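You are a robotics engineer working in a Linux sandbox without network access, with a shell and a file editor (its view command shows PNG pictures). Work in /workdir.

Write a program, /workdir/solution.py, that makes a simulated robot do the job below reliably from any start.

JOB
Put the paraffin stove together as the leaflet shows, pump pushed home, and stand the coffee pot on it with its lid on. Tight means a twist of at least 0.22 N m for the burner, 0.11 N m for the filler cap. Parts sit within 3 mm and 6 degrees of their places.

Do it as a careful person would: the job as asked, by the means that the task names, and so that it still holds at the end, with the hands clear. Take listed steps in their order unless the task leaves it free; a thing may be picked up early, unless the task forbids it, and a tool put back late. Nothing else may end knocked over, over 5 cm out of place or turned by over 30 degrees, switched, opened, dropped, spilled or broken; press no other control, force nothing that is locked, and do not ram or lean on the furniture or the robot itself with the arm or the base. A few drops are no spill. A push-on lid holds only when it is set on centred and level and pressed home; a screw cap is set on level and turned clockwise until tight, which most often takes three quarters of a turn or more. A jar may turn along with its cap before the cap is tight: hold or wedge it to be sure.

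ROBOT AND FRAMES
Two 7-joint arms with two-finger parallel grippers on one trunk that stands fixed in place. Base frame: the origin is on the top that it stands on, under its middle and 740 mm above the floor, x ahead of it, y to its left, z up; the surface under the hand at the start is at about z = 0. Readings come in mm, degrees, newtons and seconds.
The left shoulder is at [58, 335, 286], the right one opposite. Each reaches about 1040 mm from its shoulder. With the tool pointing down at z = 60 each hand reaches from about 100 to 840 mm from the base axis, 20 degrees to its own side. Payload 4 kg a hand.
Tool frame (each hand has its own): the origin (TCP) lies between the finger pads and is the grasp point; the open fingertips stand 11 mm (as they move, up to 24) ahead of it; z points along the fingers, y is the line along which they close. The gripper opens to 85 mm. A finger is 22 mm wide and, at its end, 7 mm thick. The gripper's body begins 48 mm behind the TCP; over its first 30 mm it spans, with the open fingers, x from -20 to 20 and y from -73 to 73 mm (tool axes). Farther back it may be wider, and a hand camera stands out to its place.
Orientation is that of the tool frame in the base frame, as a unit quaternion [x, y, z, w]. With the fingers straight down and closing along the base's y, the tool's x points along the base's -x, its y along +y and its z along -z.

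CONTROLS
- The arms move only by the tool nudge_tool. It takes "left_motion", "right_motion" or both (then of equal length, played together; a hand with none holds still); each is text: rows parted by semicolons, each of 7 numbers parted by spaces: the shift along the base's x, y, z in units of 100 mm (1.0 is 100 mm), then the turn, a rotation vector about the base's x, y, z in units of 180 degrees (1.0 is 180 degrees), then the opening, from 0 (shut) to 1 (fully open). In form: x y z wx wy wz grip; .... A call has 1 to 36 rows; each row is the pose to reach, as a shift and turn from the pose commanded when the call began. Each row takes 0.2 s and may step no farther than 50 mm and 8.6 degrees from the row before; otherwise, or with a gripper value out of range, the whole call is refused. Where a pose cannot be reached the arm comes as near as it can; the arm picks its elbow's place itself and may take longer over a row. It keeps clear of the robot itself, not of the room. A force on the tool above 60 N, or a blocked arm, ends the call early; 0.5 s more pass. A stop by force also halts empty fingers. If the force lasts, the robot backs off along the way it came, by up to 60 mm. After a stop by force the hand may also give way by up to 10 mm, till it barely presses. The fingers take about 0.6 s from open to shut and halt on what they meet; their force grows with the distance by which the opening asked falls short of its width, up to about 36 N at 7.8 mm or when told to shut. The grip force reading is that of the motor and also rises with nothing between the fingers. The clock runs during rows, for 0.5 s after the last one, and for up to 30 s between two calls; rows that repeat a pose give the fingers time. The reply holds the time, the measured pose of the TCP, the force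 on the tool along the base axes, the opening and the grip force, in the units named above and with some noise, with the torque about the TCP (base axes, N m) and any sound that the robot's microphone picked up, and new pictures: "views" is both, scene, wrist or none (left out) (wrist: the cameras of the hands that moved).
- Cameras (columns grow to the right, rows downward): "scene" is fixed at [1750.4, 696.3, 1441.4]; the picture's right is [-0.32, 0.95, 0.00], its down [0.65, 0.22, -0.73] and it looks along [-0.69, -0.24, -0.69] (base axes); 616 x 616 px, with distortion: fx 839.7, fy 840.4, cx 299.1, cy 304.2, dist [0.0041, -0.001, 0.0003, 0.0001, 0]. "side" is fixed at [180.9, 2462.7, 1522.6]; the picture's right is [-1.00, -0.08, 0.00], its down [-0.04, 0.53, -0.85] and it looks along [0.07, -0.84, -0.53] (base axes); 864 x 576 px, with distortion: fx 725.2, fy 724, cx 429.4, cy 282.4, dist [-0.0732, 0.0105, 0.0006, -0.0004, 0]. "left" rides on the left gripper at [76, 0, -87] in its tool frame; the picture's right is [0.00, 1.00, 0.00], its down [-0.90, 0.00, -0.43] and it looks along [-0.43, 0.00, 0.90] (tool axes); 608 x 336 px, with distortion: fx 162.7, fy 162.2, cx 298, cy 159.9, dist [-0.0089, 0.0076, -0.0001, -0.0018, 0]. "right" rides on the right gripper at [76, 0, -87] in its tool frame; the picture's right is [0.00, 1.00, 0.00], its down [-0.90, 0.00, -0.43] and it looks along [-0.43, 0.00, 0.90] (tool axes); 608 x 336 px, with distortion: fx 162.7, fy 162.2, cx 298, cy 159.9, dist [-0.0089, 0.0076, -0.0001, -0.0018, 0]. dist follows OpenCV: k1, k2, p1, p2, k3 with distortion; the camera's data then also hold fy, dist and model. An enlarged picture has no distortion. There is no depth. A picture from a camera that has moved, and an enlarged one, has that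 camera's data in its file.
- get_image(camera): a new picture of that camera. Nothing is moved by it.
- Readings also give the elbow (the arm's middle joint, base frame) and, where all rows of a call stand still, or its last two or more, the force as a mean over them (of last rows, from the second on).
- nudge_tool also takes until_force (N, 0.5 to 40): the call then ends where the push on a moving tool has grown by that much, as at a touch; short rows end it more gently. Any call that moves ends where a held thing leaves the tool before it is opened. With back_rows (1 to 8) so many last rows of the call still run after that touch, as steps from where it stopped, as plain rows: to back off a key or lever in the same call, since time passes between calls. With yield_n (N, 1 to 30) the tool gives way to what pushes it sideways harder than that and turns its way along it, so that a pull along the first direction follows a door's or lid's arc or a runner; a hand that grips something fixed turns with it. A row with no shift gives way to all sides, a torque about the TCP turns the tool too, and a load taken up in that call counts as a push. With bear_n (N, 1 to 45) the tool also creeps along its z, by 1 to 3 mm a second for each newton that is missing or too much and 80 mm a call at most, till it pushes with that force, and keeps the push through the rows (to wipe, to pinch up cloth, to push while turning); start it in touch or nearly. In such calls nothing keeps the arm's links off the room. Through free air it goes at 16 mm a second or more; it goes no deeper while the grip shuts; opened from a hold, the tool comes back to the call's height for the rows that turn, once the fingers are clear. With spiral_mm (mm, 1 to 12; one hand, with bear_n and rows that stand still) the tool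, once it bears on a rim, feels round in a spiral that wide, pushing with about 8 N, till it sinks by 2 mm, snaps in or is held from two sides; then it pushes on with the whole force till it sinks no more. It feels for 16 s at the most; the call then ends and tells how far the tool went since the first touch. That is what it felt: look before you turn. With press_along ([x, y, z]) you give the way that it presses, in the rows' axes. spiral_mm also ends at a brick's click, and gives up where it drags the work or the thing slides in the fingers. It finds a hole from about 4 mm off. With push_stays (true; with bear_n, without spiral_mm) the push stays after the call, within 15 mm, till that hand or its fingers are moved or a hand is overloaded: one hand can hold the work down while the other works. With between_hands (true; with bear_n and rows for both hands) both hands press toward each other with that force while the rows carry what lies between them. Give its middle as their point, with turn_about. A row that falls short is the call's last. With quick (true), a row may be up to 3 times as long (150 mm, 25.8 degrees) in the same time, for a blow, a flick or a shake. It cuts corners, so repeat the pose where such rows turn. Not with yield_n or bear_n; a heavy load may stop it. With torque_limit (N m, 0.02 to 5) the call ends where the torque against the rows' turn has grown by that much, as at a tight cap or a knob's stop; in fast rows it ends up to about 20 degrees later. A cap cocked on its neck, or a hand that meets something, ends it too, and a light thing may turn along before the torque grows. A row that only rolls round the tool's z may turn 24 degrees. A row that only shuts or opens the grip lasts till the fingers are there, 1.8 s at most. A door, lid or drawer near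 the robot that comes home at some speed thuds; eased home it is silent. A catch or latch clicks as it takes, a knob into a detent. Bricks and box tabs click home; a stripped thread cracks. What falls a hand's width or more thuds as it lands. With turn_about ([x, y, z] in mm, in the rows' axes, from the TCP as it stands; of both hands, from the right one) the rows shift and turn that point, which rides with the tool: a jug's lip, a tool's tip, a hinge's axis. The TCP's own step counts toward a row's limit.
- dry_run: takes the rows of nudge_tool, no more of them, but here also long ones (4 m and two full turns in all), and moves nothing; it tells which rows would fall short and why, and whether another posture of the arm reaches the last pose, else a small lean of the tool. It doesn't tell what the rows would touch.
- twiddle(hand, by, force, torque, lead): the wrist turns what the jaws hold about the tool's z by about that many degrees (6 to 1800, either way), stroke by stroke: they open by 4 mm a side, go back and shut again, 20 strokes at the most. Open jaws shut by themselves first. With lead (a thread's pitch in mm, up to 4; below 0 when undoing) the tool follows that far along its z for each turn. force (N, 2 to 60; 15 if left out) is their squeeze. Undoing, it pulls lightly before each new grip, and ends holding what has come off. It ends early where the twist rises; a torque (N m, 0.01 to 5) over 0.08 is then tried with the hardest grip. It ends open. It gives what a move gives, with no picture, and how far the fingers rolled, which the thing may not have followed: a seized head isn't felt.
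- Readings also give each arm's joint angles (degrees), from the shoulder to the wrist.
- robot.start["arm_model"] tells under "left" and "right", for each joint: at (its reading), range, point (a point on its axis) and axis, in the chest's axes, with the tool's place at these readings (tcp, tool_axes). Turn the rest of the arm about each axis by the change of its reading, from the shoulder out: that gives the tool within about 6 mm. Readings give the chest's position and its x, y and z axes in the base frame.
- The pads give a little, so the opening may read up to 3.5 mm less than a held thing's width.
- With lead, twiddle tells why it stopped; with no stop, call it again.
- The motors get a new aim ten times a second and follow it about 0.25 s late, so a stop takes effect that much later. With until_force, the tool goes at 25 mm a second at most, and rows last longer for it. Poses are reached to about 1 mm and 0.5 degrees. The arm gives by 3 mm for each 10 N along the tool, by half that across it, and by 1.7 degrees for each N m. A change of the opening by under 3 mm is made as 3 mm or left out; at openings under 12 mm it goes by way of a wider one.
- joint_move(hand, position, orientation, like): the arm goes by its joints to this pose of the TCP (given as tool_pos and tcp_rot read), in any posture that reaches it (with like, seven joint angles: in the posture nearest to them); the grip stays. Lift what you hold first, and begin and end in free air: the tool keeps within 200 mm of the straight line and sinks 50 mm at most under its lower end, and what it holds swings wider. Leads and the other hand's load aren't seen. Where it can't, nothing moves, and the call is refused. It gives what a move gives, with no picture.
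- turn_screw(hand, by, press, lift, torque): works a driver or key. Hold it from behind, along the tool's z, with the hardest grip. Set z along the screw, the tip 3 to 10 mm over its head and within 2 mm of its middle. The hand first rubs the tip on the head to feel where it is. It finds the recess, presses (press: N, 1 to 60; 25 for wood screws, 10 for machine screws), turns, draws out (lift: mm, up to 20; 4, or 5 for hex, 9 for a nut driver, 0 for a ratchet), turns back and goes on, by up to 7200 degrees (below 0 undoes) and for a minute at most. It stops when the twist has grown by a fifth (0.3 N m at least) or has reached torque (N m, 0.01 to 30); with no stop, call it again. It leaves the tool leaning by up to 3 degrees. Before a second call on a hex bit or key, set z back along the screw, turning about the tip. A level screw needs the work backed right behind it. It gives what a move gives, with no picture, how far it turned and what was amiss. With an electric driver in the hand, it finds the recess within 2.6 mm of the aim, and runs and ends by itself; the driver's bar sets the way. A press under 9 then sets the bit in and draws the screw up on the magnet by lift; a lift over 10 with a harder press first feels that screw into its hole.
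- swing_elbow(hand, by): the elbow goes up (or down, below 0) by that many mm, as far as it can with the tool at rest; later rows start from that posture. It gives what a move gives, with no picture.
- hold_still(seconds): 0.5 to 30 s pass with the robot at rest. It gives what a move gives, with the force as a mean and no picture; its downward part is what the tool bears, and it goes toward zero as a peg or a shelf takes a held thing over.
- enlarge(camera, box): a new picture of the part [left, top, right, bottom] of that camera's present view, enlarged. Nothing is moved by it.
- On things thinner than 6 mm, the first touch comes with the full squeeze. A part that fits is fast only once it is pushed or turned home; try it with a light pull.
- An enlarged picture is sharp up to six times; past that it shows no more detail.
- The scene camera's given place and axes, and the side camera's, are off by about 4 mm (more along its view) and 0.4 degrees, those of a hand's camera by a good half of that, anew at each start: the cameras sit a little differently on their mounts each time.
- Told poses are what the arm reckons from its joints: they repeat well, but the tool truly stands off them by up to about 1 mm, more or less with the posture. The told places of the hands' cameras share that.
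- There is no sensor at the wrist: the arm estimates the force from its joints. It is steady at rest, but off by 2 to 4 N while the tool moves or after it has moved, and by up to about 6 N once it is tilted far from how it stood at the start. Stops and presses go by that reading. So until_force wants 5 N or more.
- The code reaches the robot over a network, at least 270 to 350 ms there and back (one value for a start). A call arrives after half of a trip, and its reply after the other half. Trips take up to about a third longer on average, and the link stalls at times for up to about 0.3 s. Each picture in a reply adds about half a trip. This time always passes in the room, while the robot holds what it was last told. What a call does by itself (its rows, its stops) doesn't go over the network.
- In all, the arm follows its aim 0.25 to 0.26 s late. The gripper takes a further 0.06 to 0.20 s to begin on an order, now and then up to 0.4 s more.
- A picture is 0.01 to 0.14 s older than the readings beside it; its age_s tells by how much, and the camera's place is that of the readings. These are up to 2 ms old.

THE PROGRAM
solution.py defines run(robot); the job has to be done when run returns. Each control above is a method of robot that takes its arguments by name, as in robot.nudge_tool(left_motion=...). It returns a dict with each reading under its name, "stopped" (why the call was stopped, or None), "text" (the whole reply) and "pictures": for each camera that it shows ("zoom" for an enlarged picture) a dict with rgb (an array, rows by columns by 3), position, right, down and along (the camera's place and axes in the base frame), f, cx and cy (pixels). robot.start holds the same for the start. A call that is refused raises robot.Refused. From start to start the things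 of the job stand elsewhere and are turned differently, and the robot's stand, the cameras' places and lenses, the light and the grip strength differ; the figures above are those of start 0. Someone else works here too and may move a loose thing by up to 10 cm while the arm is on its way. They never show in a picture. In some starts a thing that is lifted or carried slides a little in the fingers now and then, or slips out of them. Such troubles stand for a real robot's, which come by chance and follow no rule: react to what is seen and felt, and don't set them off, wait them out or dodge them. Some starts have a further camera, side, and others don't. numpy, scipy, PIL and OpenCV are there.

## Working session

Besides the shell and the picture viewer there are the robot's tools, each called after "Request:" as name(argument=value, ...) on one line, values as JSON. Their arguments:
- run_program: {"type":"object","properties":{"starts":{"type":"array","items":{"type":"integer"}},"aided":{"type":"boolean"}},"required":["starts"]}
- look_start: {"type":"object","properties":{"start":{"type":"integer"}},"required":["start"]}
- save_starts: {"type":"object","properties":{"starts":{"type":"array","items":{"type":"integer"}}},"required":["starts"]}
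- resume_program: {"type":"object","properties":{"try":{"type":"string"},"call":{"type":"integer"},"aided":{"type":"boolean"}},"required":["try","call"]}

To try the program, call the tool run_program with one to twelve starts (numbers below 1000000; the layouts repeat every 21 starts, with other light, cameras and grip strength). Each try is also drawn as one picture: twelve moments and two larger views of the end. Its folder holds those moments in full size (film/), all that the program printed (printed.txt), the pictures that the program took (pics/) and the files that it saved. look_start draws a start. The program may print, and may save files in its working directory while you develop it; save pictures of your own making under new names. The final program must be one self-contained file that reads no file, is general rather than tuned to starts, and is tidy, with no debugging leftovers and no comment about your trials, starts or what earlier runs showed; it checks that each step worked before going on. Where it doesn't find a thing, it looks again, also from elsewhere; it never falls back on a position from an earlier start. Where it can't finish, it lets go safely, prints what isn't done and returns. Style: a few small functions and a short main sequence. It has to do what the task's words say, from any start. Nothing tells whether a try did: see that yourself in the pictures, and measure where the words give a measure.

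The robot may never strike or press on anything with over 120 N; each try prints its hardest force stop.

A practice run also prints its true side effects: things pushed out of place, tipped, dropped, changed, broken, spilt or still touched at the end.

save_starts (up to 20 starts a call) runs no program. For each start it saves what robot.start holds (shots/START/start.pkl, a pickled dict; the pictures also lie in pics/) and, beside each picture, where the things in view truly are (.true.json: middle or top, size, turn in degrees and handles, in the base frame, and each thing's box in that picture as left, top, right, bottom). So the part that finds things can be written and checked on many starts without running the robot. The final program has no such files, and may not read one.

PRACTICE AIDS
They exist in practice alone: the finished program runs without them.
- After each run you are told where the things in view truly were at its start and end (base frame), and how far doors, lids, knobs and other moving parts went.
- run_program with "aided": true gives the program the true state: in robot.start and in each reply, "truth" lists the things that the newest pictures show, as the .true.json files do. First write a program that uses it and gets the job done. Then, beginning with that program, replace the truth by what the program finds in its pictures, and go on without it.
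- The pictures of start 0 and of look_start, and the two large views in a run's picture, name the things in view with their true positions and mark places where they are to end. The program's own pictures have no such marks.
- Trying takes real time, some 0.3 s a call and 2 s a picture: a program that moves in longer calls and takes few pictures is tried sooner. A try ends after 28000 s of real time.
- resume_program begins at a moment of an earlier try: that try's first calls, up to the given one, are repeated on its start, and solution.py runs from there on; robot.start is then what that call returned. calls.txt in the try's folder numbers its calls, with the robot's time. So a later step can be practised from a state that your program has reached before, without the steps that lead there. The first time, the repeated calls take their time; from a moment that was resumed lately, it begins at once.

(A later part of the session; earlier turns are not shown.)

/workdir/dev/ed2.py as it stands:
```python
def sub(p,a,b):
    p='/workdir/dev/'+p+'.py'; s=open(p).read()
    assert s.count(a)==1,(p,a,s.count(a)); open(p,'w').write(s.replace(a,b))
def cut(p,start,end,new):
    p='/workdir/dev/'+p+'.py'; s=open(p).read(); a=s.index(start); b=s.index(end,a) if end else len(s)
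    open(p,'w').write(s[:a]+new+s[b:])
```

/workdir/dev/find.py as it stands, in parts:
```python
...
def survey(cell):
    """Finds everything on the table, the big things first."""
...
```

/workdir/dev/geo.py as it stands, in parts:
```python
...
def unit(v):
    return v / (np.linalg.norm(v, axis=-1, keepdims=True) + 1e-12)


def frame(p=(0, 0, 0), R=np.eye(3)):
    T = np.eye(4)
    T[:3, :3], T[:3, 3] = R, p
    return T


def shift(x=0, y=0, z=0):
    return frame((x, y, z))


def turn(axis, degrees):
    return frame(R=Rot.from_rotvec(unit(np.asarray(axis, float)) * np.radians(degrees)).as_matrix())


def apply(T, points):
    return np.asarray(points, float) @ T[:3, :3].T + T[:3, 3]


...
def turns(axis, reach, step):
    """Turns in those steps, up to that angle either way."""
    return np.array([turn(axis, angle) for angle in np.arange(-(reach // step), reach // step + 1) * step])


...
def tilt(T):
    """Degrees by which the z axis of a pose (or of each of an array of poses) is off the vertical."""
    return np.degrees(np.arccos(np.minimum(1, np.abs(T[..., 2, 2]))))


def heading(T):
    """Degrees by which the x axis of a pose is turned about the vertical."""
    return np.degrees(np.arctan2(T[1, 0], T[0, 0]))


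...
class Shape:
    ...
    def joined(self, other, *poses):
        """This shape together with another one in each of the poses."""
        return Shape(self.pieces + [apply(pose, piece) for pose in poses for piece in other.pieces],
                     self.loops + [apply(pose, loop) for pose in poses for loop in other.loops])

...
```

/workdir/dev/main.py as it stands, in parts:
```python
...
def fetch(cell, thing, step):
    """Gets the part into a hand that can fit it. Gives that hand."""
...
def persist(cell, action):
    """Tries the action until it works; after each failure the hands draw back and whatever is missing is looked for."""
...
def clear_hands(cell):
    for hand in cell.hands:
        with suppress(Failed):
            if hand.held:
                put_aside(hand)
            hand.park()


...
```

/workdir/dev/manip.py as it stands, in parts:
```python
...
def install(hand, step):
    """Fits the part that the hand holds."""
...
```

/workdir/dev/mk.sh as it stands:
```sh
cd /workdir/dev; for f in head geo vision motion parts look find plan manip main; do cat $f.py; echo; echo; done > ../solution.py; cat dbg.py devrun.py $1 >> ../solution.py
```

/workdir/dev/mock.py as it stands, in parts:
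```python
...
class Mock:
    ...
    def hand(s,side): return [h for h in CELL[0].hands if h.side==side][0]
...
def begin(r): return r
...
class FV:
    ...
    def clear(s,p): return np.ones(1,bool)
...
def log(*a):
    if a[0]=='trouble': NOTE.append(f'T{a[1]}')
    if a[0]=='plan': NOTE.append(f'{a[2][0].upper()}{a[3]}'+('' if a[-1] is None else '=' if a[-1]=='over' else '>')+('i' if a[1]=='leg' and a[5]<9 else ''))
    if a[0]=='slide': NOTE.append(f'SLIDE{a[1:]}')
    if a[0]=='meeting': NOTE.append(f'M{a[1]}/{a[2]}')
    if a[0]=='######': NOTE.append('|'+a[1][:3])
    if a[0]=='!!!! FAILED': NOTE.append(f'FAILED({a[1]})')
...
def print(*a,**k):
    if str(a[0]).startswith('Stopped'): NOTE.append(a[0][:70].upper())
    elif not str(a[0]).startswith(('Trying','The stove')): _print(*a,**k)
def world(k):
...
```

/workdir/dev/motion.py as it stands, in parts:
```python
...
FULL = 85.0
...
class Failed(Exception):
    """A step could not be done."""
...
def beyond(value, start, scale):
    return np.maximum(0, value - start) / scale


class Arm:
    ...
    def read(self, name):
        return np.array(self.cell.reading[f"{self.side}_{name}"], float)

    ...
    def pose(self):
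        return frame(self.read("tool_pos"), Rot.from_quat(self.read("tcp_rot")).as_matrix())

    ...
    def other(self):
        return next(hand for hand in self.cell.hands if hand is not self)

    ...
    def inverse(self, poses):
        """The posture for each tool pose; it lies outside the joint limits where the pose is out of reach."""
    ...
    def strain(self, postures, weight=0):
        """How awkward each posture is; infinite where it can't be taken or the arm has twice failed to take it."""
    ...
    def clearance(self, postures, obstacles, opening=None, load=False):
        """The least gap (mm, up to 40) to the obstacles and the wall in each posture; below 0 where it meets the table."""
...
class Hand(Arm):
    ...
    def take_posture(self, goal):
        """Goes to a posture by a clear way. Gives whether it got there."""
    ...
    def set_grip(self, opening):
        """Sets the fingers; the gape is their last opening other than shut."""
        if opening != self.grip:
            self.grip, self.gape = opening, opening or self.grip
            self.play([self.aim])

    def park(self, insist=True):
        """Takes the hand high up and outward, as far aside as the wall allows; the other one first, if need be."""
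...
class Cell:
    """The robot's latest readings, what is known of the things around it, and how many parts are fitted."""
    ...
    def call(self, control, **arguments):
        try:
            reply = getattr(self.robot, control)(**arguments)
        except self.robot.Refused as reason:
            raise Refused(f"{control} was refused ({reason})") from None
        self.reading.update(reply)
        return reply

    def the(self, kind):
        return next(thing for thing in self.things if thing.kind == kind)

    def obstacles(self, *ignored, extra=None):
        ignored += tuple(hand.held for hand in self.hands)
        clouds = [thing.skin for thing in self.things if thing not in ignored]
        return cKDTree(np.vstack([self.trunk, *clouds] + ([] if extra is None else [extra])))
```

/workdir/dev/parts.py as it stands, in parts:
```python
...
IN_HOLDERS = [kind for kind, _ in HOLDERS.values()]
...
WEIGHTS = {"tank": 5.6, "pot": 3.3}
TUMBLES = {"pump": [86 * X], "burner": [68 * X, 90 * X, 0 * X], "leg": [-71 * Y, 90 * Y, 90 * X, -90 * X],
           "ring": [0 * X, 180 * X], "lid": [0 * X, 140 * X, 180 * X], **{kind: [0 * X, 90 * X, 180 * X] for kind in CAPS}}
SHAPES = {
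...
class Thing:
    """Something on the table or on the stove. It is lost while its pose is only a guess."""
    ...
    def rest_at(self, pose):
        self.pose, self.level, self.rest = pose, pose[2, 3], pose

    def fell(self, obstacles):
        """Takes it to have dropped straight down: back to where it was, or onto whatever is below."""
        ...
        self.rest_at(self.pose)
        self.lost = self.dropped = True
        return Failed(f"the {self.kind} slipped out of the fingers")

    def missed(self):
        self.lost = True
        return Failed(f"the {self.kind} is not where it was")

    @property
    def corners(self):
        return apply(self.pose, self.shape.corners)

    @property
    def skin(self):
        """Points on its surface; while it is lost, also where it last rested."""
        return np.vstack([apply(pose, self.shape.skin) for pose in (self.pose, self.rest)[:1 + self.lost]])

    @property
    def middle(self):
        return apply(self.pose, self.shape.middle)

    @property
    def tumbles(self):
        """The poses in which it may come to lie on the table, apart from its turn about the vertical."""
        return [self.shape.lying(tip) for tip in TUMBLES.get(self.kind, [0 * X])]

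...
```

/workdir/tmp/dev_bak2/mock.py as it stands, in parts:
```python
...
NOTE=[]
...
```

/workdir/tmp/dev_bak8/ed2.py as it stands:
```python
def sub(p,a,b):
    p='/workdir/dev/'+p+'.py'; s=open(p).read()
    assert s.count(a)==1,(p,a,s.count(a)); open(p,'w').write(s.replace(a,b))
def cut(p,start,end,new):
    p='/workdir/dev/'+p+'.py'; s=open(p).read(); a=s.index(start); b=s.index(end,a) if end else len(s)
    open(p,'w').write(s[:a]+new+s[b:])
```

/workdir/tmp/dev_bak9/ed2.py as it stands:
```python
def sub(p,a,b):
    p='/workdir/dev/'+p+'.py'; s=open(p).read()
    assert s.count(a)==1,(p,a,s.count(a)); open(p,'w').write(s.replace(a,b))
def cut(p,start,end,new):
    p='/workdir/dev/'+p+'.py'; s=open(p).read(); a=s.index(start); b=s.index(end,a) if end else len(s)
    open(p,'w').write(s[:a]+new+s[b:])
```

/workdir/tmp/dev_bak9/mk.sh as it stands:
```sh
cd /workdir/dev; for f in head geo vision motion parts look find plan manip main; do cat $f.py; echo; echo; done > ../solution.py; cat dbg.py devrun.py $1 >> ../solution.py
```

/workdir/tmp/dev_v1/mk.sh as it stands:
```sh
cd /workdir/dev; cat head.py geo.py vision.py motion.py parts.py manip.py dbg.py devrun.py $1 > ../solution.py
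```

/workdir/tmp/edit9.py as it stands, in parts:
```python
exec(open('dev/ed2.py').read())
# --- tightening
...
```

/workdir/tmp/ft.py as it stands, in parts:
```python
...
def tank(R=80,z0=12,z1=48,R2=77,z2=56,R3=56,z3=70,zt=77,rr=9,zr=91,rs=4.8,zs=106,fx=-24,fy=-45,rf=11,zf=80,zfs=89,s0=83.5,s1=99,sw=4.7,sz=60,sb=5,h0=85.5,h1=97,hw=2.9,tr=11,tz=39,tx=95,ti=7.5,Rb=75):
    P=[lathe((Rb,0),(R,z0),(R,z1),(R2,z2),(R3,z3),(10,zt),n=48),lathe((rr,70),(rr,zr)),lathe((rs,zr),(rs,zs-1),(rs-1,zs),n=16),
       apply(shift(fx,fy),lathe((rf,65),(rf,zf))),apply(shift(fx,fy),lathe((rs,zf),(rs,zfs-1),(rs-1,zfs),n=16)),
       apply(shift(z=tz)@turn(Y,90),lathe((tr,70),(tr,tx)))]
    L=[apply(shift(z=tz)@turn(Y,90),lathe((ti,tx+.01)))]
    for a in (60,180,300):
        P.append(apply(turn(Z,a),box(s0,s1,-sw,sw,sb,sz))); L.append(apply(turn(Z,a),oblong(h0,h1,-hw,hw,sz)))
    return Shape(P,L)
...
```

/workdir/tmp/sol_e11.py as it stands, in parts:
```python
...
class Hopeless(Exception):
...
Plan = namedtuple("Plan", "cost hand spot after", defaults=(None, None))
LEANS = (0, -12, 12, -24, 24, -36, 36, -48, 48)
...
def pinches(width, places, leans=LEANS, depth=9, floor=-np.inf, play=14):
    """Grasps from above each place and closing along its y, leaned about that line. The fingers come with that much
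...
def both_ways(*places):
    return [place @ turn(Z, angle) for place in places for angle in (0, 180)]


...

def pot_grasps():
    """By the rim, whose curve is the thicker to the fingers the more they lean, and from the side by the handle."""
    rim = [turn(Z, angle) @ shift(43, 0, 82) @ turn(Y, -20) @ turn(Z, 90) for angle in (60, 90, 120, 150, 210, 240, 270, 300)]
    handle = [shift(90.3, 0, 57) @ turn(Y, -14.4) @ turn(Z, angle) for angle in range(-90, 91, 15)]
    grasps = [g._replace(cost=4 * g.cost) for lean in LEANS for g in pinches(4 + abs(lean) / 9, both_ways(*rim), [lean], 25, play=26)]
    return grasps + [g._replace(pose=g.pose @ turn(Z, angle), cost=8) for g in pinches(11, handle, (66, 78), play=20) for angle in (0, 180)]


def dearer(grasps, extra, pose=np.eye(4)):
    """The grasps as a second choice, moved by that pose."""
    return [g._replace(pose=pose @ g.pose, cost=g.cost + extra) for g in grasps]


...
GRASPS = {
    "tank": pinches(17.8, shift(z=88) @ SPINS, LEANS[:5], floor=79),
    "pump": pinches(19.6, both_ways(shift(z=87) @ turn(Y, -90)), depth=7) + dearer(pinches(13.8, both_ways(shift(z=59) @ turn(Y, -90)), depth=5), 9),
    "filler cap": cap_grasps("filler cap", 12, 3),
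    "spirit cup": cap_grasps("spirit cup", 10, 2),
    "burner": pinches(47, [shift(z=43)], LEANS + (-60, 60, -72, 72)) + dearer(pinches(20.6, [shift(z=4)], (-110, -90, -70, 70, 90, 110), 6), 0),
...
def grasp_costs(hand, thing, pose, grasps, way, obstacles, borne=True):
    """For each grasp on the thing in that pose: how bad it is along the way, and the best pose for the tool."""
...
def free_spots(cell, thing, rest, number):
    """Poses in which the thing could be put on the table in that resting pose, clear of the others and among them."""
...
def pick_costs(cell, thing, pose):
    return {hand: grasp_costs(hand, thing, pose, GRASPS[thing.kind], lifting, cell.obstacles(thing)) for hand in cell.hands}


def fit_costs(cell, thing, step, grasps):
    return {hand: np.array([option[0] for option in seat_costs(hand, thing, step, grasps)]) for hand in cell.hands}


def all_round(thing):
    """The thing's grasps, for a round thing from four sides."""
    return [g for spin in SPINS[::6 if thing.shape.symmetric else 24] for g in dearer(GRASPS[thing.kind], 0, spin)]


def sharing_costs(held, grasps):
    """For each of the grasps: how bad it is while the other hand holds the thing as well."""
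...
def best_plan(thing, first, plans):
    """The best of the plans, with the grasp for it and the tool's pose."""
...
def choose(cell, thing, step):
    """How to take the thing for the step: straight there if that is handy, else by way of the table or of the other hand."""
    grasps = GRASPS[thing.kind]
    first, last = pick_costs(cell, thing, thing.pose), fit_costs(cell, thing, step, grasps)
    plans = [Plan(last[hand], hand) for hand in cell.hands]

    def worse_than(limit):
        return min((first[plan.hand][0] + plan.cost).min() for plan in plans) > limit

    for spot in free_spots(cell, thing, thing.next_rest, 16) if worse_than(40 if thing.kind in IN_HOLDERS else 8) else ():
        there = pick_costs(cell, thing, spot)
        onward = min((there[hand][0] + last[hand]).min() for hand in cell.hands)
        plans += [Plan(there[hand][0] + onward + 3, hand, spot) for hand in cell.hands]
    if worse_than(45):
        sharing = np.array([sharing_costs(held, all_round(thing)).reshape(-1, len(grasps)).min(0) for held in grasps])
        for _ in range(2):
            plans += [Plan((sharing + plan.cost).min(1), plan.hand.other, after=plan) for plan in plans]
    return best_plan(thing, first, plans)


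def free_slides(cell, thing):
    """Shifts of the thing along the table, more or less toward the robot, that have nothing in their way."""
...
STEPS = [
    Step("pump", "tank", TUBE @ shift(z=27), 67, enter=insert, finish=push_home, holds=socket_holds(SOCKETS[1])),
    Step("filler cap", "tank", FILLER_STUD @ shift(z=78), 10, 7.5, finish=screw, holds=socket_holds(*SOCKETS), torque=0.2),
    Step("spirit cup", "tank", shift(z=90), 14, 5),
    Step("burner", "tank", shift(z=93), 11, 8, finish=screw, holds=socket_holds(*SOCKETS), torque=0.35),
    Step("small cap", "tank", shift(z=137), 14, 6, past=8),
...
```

```bash
cd /workdir && cat > tmp/edit9b.py <<'E'
exec(open('dev/ed2.py').read())
sub('parts','''           "ring": [0 * X, 180 * X], "lid"''','''           "pot": [0 * X, *(a * X + b * Y for a in (-77, 77) for b in (-54, 54)), 180 * X],
           "ring": [0 * X, 180 * X], "lid"''')
sub('parts','''    @property
    def next_rest(self):
        """How it is to be put down next: upright if it can stand, else much as it lay."""
        return max(self.tumbles, key=lambda rest: rest[2, :3] @ self.rest[2, :3]) if self.kind in IN_HOLDERS else np.eye(4)
''','''    @property
    def as_it_lay(self):
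        return max(self.tumbles, key=lambda rest: rest[2, :3] @ self.rest[2, :3])

    @property
    def next_rest(self):
        """How it is to be put down next: upright if it can stand."""
        return self.as_it_lay if self.kind in IN_HOLDERS else np.eye(4)
''')
sub('plan','''    grasps = [g._replace(cost=4 * g.cost) for lean in LEANS for g in pinches(4 + abs(lean) / 9, both_ways(*rim), [lean], 25, play=26)]
    return grasps + [g._replace(pose=g.pose @ turn(Z, angle), cost=8) for g in pinches(11, handle, (66, 78), play=20) for angle in (0, 180)]
''','''    grasps = [g._replace(cost=4 * g.cost) for lean in LEANS for g in pinches(4 + abs(lean) / 9, both_ways(*rim), [lean], 25, play=26)]
    sideways = pinches(11, handle, (66, 78), play=20) + pinches(11, handle[::2], (95, 115), play=20)
    return grasps + [g._replace(pose=g.pose @ turn(Z, angle), cost=8) for g in sideways for angle in (0, 180)]
''')
cut('plan','    for spot in free_spots(cell, thing, thing.next_rest, 16) if worse_than','    return best_plan(thing, first, plans)\n\n\ndef free_slides','''    def relays(rest):
        for spot in free_spots(cell, thing, rest, 16):
            there = pick_costs(cell, thing, spot)
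            onward = min((there[hand][0] + last[hand]).min() for hand in cell.hands)
            yield from (Plan(there[hand][0] + onward + 3, hand, spot) for hand in cell.hands)

    if worse_than(40 if thing.kind in IN_HOLDERS else 8):
        plans += relays(thing.next_rest)
    if worse_than(45) and thing.kind in WEIGHTS:
        plans += relays(thing.as_it_lay)
    if worse_than(60 if thing.kind in WEIGHTS else 45):
        sharing = np.array([sharing_costs(held, all_round(thing)).reshape(-1, len(grasps)).min(0) for held in grasps])
        for _ in range(2):
            plans += [Plan((sharing + plan.cost).min(1), plan.hand.other, after=plan) for plan in plans]
''')
E
python3 tmp/edit9b.py; sed -i 's/if a\[0\]==.######.: NOTE/if a[0].startswith("######") and len(a)>1: NOTE/' dev/mock.py
cat > tmp/mockpot.py <<'E'
# planning check for a fallen pot
import sys
exec(open('/workdir/dev/mock.py').read().split("if __name__=='__main__'")[0])
for k in map(int,sys.argv[1:]):
    RNG=np.random.default_rng(k); world(k); cell=Cell(Mock(k)); survey(cell); persist(cell,make_room); tank=cell.the('tank')
    for step in STEPS[:9]:
        t=cell.the(step.kind); cell.things.remove(t); tank.shape=tank.shape.joined(t.shape,step.seat)
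    cell.the('ring').rest_at(tank.pose@STEPS[9].seat); t=cell.the('pot'); home=t.middle
    for n in range(5):
        t0=time.time(); NOTE.clear(); i=RNG.integers(1,6); tum=t.tumbles
        while True:
            c=home[:2]+RNG.uniform(0,1)*(tank.middle[:2]-home[:2])+RNG.normal(0,70,2)
            P=shift(*c)@turn(Z,RNG.uniform(0,360))@frame(apply(tum[i],t.shape.middle)*[-1,-1,0])@tum[i]
            if cell.obstacles(t).query(apply(P,t.shape.skin))[0].min()>3 and norm(c-tank.middle[:2])>150: break
        t.rest_at(P); t.dropped=True; t.lost=False; NOTE.append(f'<{i} at {c.round()} room {cell.obstacles(t).query(apply(P,t.shape.skin))[0].min():.0f}>')
        try: install(fetch(cell,t,STEPS[10]),STEPS[10])
        except Failed as e:
            NOTE.append(f'GIVE UP {e}')
            for h in cell.hands: h.held=None
        print(k,f'{time.time()-t0:.0f}s',' '.join(NOTE),flush=True)
E
(OMP_NUM_THREADS=1 timeout 550 python3 tmp/mockpot.py 7 1 3 > tmp/mp1.txt 2>&1 &) ; OMP_NUM_THREADS=1 timeout 550 python3 tmp/mockpot.py 5 6 10 > tmp/mp2.txt 2>&1; cat tmp/mp1.txt tmp/mp2.txt
```

```text
7 64s <5 at [ 460. -335.] room 26> L37.1= M27.2/25.5
7 2s <4 at [ 443. -234.] room 9> R7.2
7 11s <1 at [ 423. -186.] room 6> R19.1
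7 12s <1 at [ 452. -318.] room 64> R18.6
7 61s <5 at [ 453. -410.] room 60> L35.9= M27.8/25.5
1 45s <2 at [ 334. -189.] room 80> Linf GIVE UP neither hand can take the pot to its place
1 14s <3 at [ 292. -412.] room 109> R9.8
1 3s <1 at [ 348. -378.] room 157> R6.0
1 11s <1 at [ 366. -129.] room 59> R19.1
1 2s <2 at [ 393. -367.] room 134> R6.9
3 8s <2 at [651. 516.] room 120> L20.2
3 19s <3 at [720. 464.] room 128> L31.4> R11.0> L0.7
5 66s <2 at [  84. -164.] room 30> L39.5> ~ GIVE UP the left hand found no clear way
5 41s <5 at [  99. -139.] room 42> Linf GIVE UP neither hand can take the pot to its place
5 20s <2 at [ 88. -97.] room 4> L6.8
5 51s <4 at [  55. -147.] room 53> Linf GIVE UP neither hand can take the pot to its place
5 49s <4 at [  97. -129.] room 30> Linf GIVE UP neither hand can take the pot to its place
6 41s <5 at [ 181. -107.] room 5> Linf GIVE UP neither hand can take the pot to its place
6 47s <4 at [350.  12.] room 7> Linf GIVE UP neither hand can take the pot to its place
6 43s <5 at [ 185. -205.] room 17> Linf GIVE UP neither hand can take the pot to its place
6 47s <5 at [319.  25.] room 12> Linf GIVE UP neither hand can take the pot to its place
6 42s <2 at [133. -75.] room 30> Linf GIVE UP neither hand can take the pot to its place
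10 2s <4 at [ 240. -377.] room 48> L5.4
10 5s <2 at [ 379. -259.] room 55> R6.6
10 12s <3 at [ 291. -308.] room 48> R21.8
10 47s <4 at [ 299. -259.] room 46> Linf GIVE UP neither hand can take the pot to its place
10 3s <2 at [ 352. -214.] room 4> R6.8
```

```bash
cd /workdir && cat > tmp/mockpot2.py <<'E'
import sys
exec(open('/workdir/dev/mock.py').read().split("if __name__=='__main__'")[0])
G=GRASPS['pot']; 
def name(i):
    z=G[i].pose[:3,2]; p=G[i].pose[:3,3]
    return f"{'rim' if i<144 else 'hdl'}{np.degrees(np.arctan2(p[1],p[0])):.0f}/{np.degrees(np.arccos(-z[2])):.0f}"
for k in map(int,sys.argv[1:]):
    RNG=np.random.default_rng(k); world(k); cell=Cell(Mock(k)); survey(cell); persist(cell,make_room); tank=cell.the('tank')
    for step in STEPS[:9]:
        t=cell.the(step.kind); cell.things.remove(t); tank.shape=tank.shape.joined(t.shape,step.seat)
    cell.the('ring').rest_at(tank.pose@STEPS[9].seat); t=cell.the('pot'); home=t.middle
    last=fit_costs(cell,t,STEPS[10],G); print(k,'last finite',[(np.isfinite(v[:144]).sum(),np.isfinite(v[144:]).sum()) for v in last.values()])
    for n in range(8):
        i=RNG.integers(1,6); tum=t.tumbles
        while True:
            c=home[:2]+RNG.uniform(0,1)*(tank.middle[:2]-home[:2])+RNG.normal(0,70,2); yaw=RNG.uniform(0,360)
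            P=shift(*c)@turn(Z,yaw)@frame(apply(tum[i],t.shape.middle)*[-1,-1,0])@tum[i]
            if cell.obstacles(t).query(apply(P,t.shape.skin))[0].min()>3 and norm(c-tank.middle[:2])>150: break
        t.rest_at(P); first=pick_costs(cell,t,P)
        out=[]
        for h,(cost,tools) in first.items():
            for sl in (slice(0,144),slice(144,None)):
                j=cost[sl].argmin()+sl.start
                out.append(f'{h.side[0]} {name(j)} {cost[j]:.0f} n={np.isfinite(cost[sl]).sum()} tilt {tilt(tools[j]):.0f}' if np.isfinite(cost[j]) else '-')
        print('  ',i,c.round(),'mouth',round(np.degrees(np.arctan2(P[1,2],P[0,2]))),out,flush=True)
    t.rest_at(shift(*home[:2]))
    for i in (1,2):
        sp=free_spots(cell,t,t.tumbles[i],16); print('spots',len(sp))
        for s in sp[:8]:
            th=pick_costs(cell,t,s); print('    ',s[:2,3].round(),round(np.degrees(np.arctan2(s[1,2],s[0,2]))),[f'{th[h][0][144:].min():.0f}/{(th[h][0]+last[h]).min():.0f}' for h in cell.hands])
E
(OMP_NUM_THREADS=1 timeout 550 python3 tmp/mockpot2.py 1  > tmp/mp1.txt 2>&1 &) ; OMP_NUM_THREADS=1 timeout 550 python3 tmp/mockpot2.py 6 > tmp/mp2.txt 2>&1; sleep 15; cat tmp/mp1.txt tmp/mp2.txt
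```

```text
6 last finite [(np.int64(106), np.int64(28)), (np.int64(78), np.int64(14))]
   5 [ 181. -107.] mouth -40 ['-', '-', '-', '-']
   4 [350.  12.] mouth 96 ['-', '-', '-', '-']
   5 [ 185. -205.] mouth -57 ['-', '-', '-', '-']
   5 [319.  25.] mouth 101 ['-', '-', '-', '-']
   2 [133. -75.] mouth 122 ['-', '-', '-', '-']
   1 [180. -62.] mouth -168 ['-', 'l hdl-8/88 8 n=12 tilt 8', '-', 'r hdl-8/88 8 n=11 tilt 8']
   5 [ 121. -162.] mouth -91 ['-', '-', '-', '-']
   5 [138. -54.] mouth -168 ['-', '-', '-', '-']
spots 16
     [ 197. -134.] -145 ['8/20', '9/37']
     [ 148. -115.] -100 ['8/inf', '9/inf']
     [ 166. -177.] 125 ['8/19', '8/inf']
     [226. 183.] 125 ['9/32', '8/inf']
     [257. 206.] -145 ['9/20', '9/inf']
     [ 206. -217.] 125 ['8/19', '9/36']
     [128. -95.] -100 ['8/inf', '9/inf']
     [265. 252.] 170 ['9/inf', '9/inf']
spots 16
     [265. 188.] -170 ['inf/inf', 'inf/inf']
     [ 206. -143.] -125 ['inf/inf', 'inf/inf']
     [ 186. -143.] -125 ['inf/inf', 'inf/inf']
     [237. 194.] 145 ['inf/inf', 'inf/inf']
     [265. 208.] -170 ['inf/inf', 'inf/inf']
     [285.  88.] -170 ['inf/inf', 'inf/inf']
     [ 185. -112.] -170 ['inf/inf', 'inf/inf']
     [132. -95.] -80 ['inf/inf', 'inf/inf']
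```

```bash
cd /workdir && cat > tmp/edit9c.py <<'E'
exec(open('dev/ed2.py').read())
cut('plan','def pot_grasps():','def dearer(','''def pot_grasps():
    """By the rim, whose curve is the thicker to the fingers the more they lean; from the side by the handle, at worst by the spout."""
    rim = [turn(Z, angle) @ shift(43, 0, 82) @ turn(Y, -20) @ turn(Z, 90) for angle in (60, 90, 120, 150, 210, 240, 270, 300)]
    handle = shift(90.3, 0, 57) @ turn(Y, -14.4) @ turns(Z, 90, 15)
    spout = turn(Z, 180) @ shift(80.2, 0, 61) @ turn(Y, 13.3) @ turns(Z, 60, 30)
    grasps = [g._replace(cost=4 * g.cost) for lean in LEANS for g in pinches(4 + abs(lean) / 9, both_ways(*rim), [lean], 25, play=26)]
    sideways = [g._replace(cost=8) for g in pinches(11, handle, (66, 78), play=20) + pinches(11, handle[::2], (95, 115), play=20)]
    sideways += [g._replace(cost=16) for g in pinches(13, spout, (70, 95))]
    return grasps + [g._replace(pose=g.pose @ turn(Z, angle)) for g in sideways for angle in (0, 180)]


''')
E
python3 tmp/edit9c.py; cat > dev/e12.py <<'E'
# experiment: ring set off centre, pot let fall on its side; shortened job
ST = dict(drops=2, skew=True, quiet=True)
RNG = np.random.default_rng(0)
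_install, _review = install, review
def topple(hand):
    thing, cell = hand.held, hand.cell
    spots = free_spots(cell, thing, np.eye(4), 200)
    hand.other.park()
    for _ in range(300):
        spot = spots[RNG.integers(len(spots))]
        pose = shift(*spot[:2, 3], 150) @ turn(Z, RNG.uniform(0, 360)) @ turn([*RNG.normal(size=2), 0], RNG.uniform(50, 65)) @ shift(z=-40)
        q = hand.inverse((pose @ inv(hand.in_hand))[None])
        if spot[0, 3] > 230 and hand.strain(q, 3.3)[0] < 2 and hand.clearance(q, cell.obstacles(), load=True)[0] > 30 and hand.take_posture(q[0]): break
    log('>>>> DROP', thing.kind, 'from', thing.middle.round())
    hand.held = None; hand.set_grip(min(FULL, hand.opening + 30)); cell.call('hold_still', seconds=2.5); hand.set_grip(0)
    thing.fell(cell.obstacles(thing))
    raise Failed(f'the {thing.kind} was let fall')
def install(hand, step):
    if step.kind == 'pot' and ST['drops'] and not ST['quiet']:
        ST['drops'] -= 1; topple(hand)
    if step.kind == 'ring' and ST['skew']:
        ST['skew'] = False; step = step._replace(seat=step.seat @ shift(*2.8 * unit(RNG.normal(size=2))))
    _install(hand, step)
def review(cell):
    if cell.fitted == 12: ST['quiet'] = False
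    if not ST['quiet']: _review(cell)
def run(robot):
    global RNG
    robot = begin(robot); cell = Cell(robot); RNG = np.random.default_rng(int(abs(sum(robot.start['right_tool_pos'])) * 10))
    try:
        survey(cell); cell.fitted = 6
        persist(cell, assemble)
    except (Failed, Hopeless) as e:
        log('>>>> GIVE UP', e); print('give up', e)
    clear_hands(cell)
    log('cpu', round(time.process_time() - robot.t0))
E
(OMP_NUM_THREADS=1 timeout 550 python3 dev/mock.py 13 > tmp/mp1.txt 2>&1 &) ; OMP_NUM_THREADS=1 timeout 550 python3 dev/mock.py 1 7 > tmp/mp2.txt 2>&1; sleep 5; cat tmp/mp1.txt tmp/mp2.txt
```

```text
13 193s 248 T18.7 |pum L14.2 |fil R2.3 |spi R0.5 |bur R26.9> L2.5 |sma R1.9 |lar R0.8 |leg L0.7 |leg R1.3 |leg L0.9 |rin L0.6 |pot SLIDE(np.float64(37.6), 'right', 13, array([-113., -113.,    0.]), 42) SLIDE(np.float64(15.8), 'right', 8.0, array([ -97., -127.,    0.]), 38) R5.6 |lid L1.1
8/88 8 n=18 tilt 8', 'r rim-60/23 5 n=13 tilt 75', 'r hdl8/88 8 n=28 tilt 8']
   4 [ 348. -378.] mouth -114 ['-', '-', 'r rim-120/23 5 n=14 tilt 75', '-']
   5 [ 338. -175.] mouth -103 ['-', 'l hdl-9/114 11 n=1 tilt 66', '-', 'r hdl9/114 12 n=2 tilt 66']
   2 [ 409. -274.] mouth -153 ['-', '-', 'r rim-89/51 18 n=4 tilt 79', '-']
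   3 [ 391. -327.] mouth 173 ['-', 'l hdl9/75 9 n=12 tilt 30', '-', 'r hdl7/107 8 n=30 tilt 13']
   3 [ 323. -217.] mouth 124 ['l rim150/31 9 n=8 tilt 68', 'l hdl8/88 8 n=21 tilt 8', 'r rim-60/31 8 n=11 tilt 64', 'r hdl9/75 9 n=21 tilt 30']
spots 16
     [374. -63.] -55 ['8/inf', '8/7']
     [395. -52.] -10 ['8/inf', '8/19']
     [408. -75.] -100 ['8/inf', '8/6']
     [388. -75.] -100 ['8/inf', '8/6']
     [ 374. -103.] -55 ['8/inf', '8/7']
     [ 403. -106.] 35 ['8/inf', '8/20']
     [437. -94.] -145 ['8/inf', '8/20']
     [ 375. -112.] -10 ['8/inf', '8/19']
spots 16
     [403. -34.] -35 ['inf/inf', 'inf/inf']
     [383. -54.] -35 ['inf/inf', 'inf/inf']
     [412. -55.] -80 ['inf/inf', 'inf/7']
     [372. -75.] -80 ['inf/inf', 'inf/8']
     [395. -88.] 10 ['inf/inf', 'inf/inf']
     [446. -83.] -125 ['inf/37', 'inf/21']
     [ 406. -103.] -125 ['inf/inf', 'inf/24']
     [ 395. -108.] 10 ['inf/inf', 'inf/inf']
1 204s 239 T14.4 R0.3> |pum L2.1 |fil L3.5 |spi L0.5 |bur L9.2> L2.7 |sma L1.3 |lar R0.7 |leg L6.4i |leg L2.9 |leg L1.6 |rin L1.9 |pot L0.7 |lid R1.0
7 40s 276 T8.7 |pum L3.2 |fil R4.5 |spi L0.5 |bur L6.5 |sma L1.1 |lar R0.7 |leg L1.3 |leg L1.2 |leg L0.8 |rin L0.6 |pot R0.7 |lid R0.5
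```

```bash
cd /workdir && grep -h "^slide\|^plan pot\|FAILED.*pot" runs/030_start160/log.txt runs/029_start139/log.txt runs/030_start156/log.txt runs/030_start159/log.txt; cat > tmp/m13.py <<'E'
import sys
exec(open('/workdir/dev/mock.py').read().split("if __name__=='__main__'")[0])
G=GRASPS['pot']
def name(i):
    z=G[i].pose[:3,2]; p=G[i].pose[:3,3]
    return f"{'rim' if i<144 else 'hdl'}{np.degrees(np.arctan2(p[1],p[0])):.0f}/{np.degrees(np.arccos(-z[2])):.0f}"
for k in map(int,sys.argv[1:]):
    RNG=np.random.default_rng(k); world(k); cell=Cell(Mock(k)); cell.wall=np.r_[W['peg'][:2,1],W['peg'][:2,1]@W['peg'][:2,3]+575]
    cell.things=[Thing(n,W[n]) for n in ('tank','pot','lid','peg','leg stand','pump rest')]+[Thing("leaflet's room",W['leaflet'])]; t=cell.the('pot')
    print(k,t.middle.round(),round(heading(t.pose)),[(h.side,name(c.argmin()),c.min().round(1)) for h,(c,_) in pick_costs(cell,t,t.pose).items()])
    opts=[]
    for move in free_slides(cell,t):
        for hand in cell.hands:
            cost,tools=grasp_costs(hand,t,t.pose,G,partial(sliding,move),cell.obstacles(t),False)
            rem=min(beyond(norm((t.middle+move-h.shoulder)[:2]),680,10) for h in cell.hands)
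            for i in np.argsort(cost)[:4]:
                if np.isfinite(cost[i]): opts.append((round(cost[i]+rem,1),round(rem,1),hand.side,name(i),move.round().tolist()))
    for o in sorted(opts)[:12]: print('   ',o)
E
OMP_NUM_THREADS=1 python3 tmp/m13.py 13
```

```text
slide 38.1 left 11 [-85. -85.   0.] 44
slide 24.1 left 11 [-73. -34.   0.] 32
!!!! FAILED the pot is not where it was
slide 26.3 left 11 [-69. -98.   0.] 38
slide 7.8 right 6.666666666666666 [-143.   73.    0.] 62
plan pot right 4.8 grasp 45 first 1.3 None
!!!! FAILED the pot slipped out of the fingers
slide 0.8 right 4.0 [-95. -74.   0.] 32
plan pot right 2.6 grasp 6 first 1.6 None
plan pot left 20.0 grasp 194 first 10.1 None
!!!! FAILED the pot has slid in the fingers
plan pot left 0.7 grasp 135 first 0.3 None
!!!! FAILED the pot slipped out of the fingers
plan pot left 0.7 grasp 135 first 0.3 None
slide 14.4 left 6.666666666666666 [-130.  -94.    0.] 22
plan pot right 7.2 grasp 22 first 5.2 None
slide 21.9 left 11 [-156.  -36.    0.] 78
slide 2.1 right 5.333333333333333 [-118.  -21.    0.] 34
!!!! FAILED the pot is not where it was
slide 15.1 right 11 [-139.  -78.    0.] 70
plan pot right 2.1 grasp 8 first 1.8 None
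!!!! FAILED the pot is not where it was
slide 1.0 right 4.0 [-70. -39.   0.] 56
plan pot right 0.7 grasp 5 first 0.3 None
13 [1002.   -1.   46.] 78 [('left', 'rim60/20', np.float64(inf)), ('right', 'rim60/20', np.float64(inf))]
    (np.float64(35.4), np.float64(17.7), 'left', 'hdl9/75', [-113.0, -113.0, 0.0])
    (np.float64(37.5), np.float64(17.7), 'right', 'hdl172/77', [-113.0, -113.0, 0.0])
    (np.float64(37.5), np.float64(21.1), 'left', 'hdl9/78', [-85.0, -85.0, 0.0])
    (np.float64(38.0), np.float64(20.3), 'left', 'hdl9/75', [-80.0, -138.0, 0.0])
    (np.float64(38.9), np.float64(21.1), 'left', 'hdl9/75', [-85.0, -85.0, 0.0])
    (np.float64(39.4), np.float64(23.0), 'left', 'hdl9/78', [-60.0, -104.0, 0.0])
    (np.float64(40.2), np.float64(20.3), 'right', 'hdl172/77', [-80.0, -138.0, 0.0])
    (np.float64(40.8), np.float64(23.0), 'left', 'hdl9/75', [-60.0, -104.0, 0.0])
    (np.float64(41.0), np.float64(21.1), 'right', 'hdl172/77', [-85.0, -85.0, 0.0])
    (np.float64(41.2), np.float64(24.6), 'left', 'hdl9/78', [-57.0, -57.0, 0.0])
    (np.float64(42.2), np.float64(25.9), 'left', 'hdl9/78', [-40.0, -69.0, 0.0])
    (np.float64(42.4), np.float64(24.6), 'left', 'hdl9/75', [-57.0, -57.0, 0.0])
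```

```bash
cd /workdir && sed -i 's/g._replace(cost=16) for g in pinches(13, spout/g._replace(cost=30) for g in pinches(13, spout/' dev/plan.py && sh dev/mk.sh e12.py && python3 -c "import ast;ast.parse(open('solution.py').read())"
```

```text
(no output)
```

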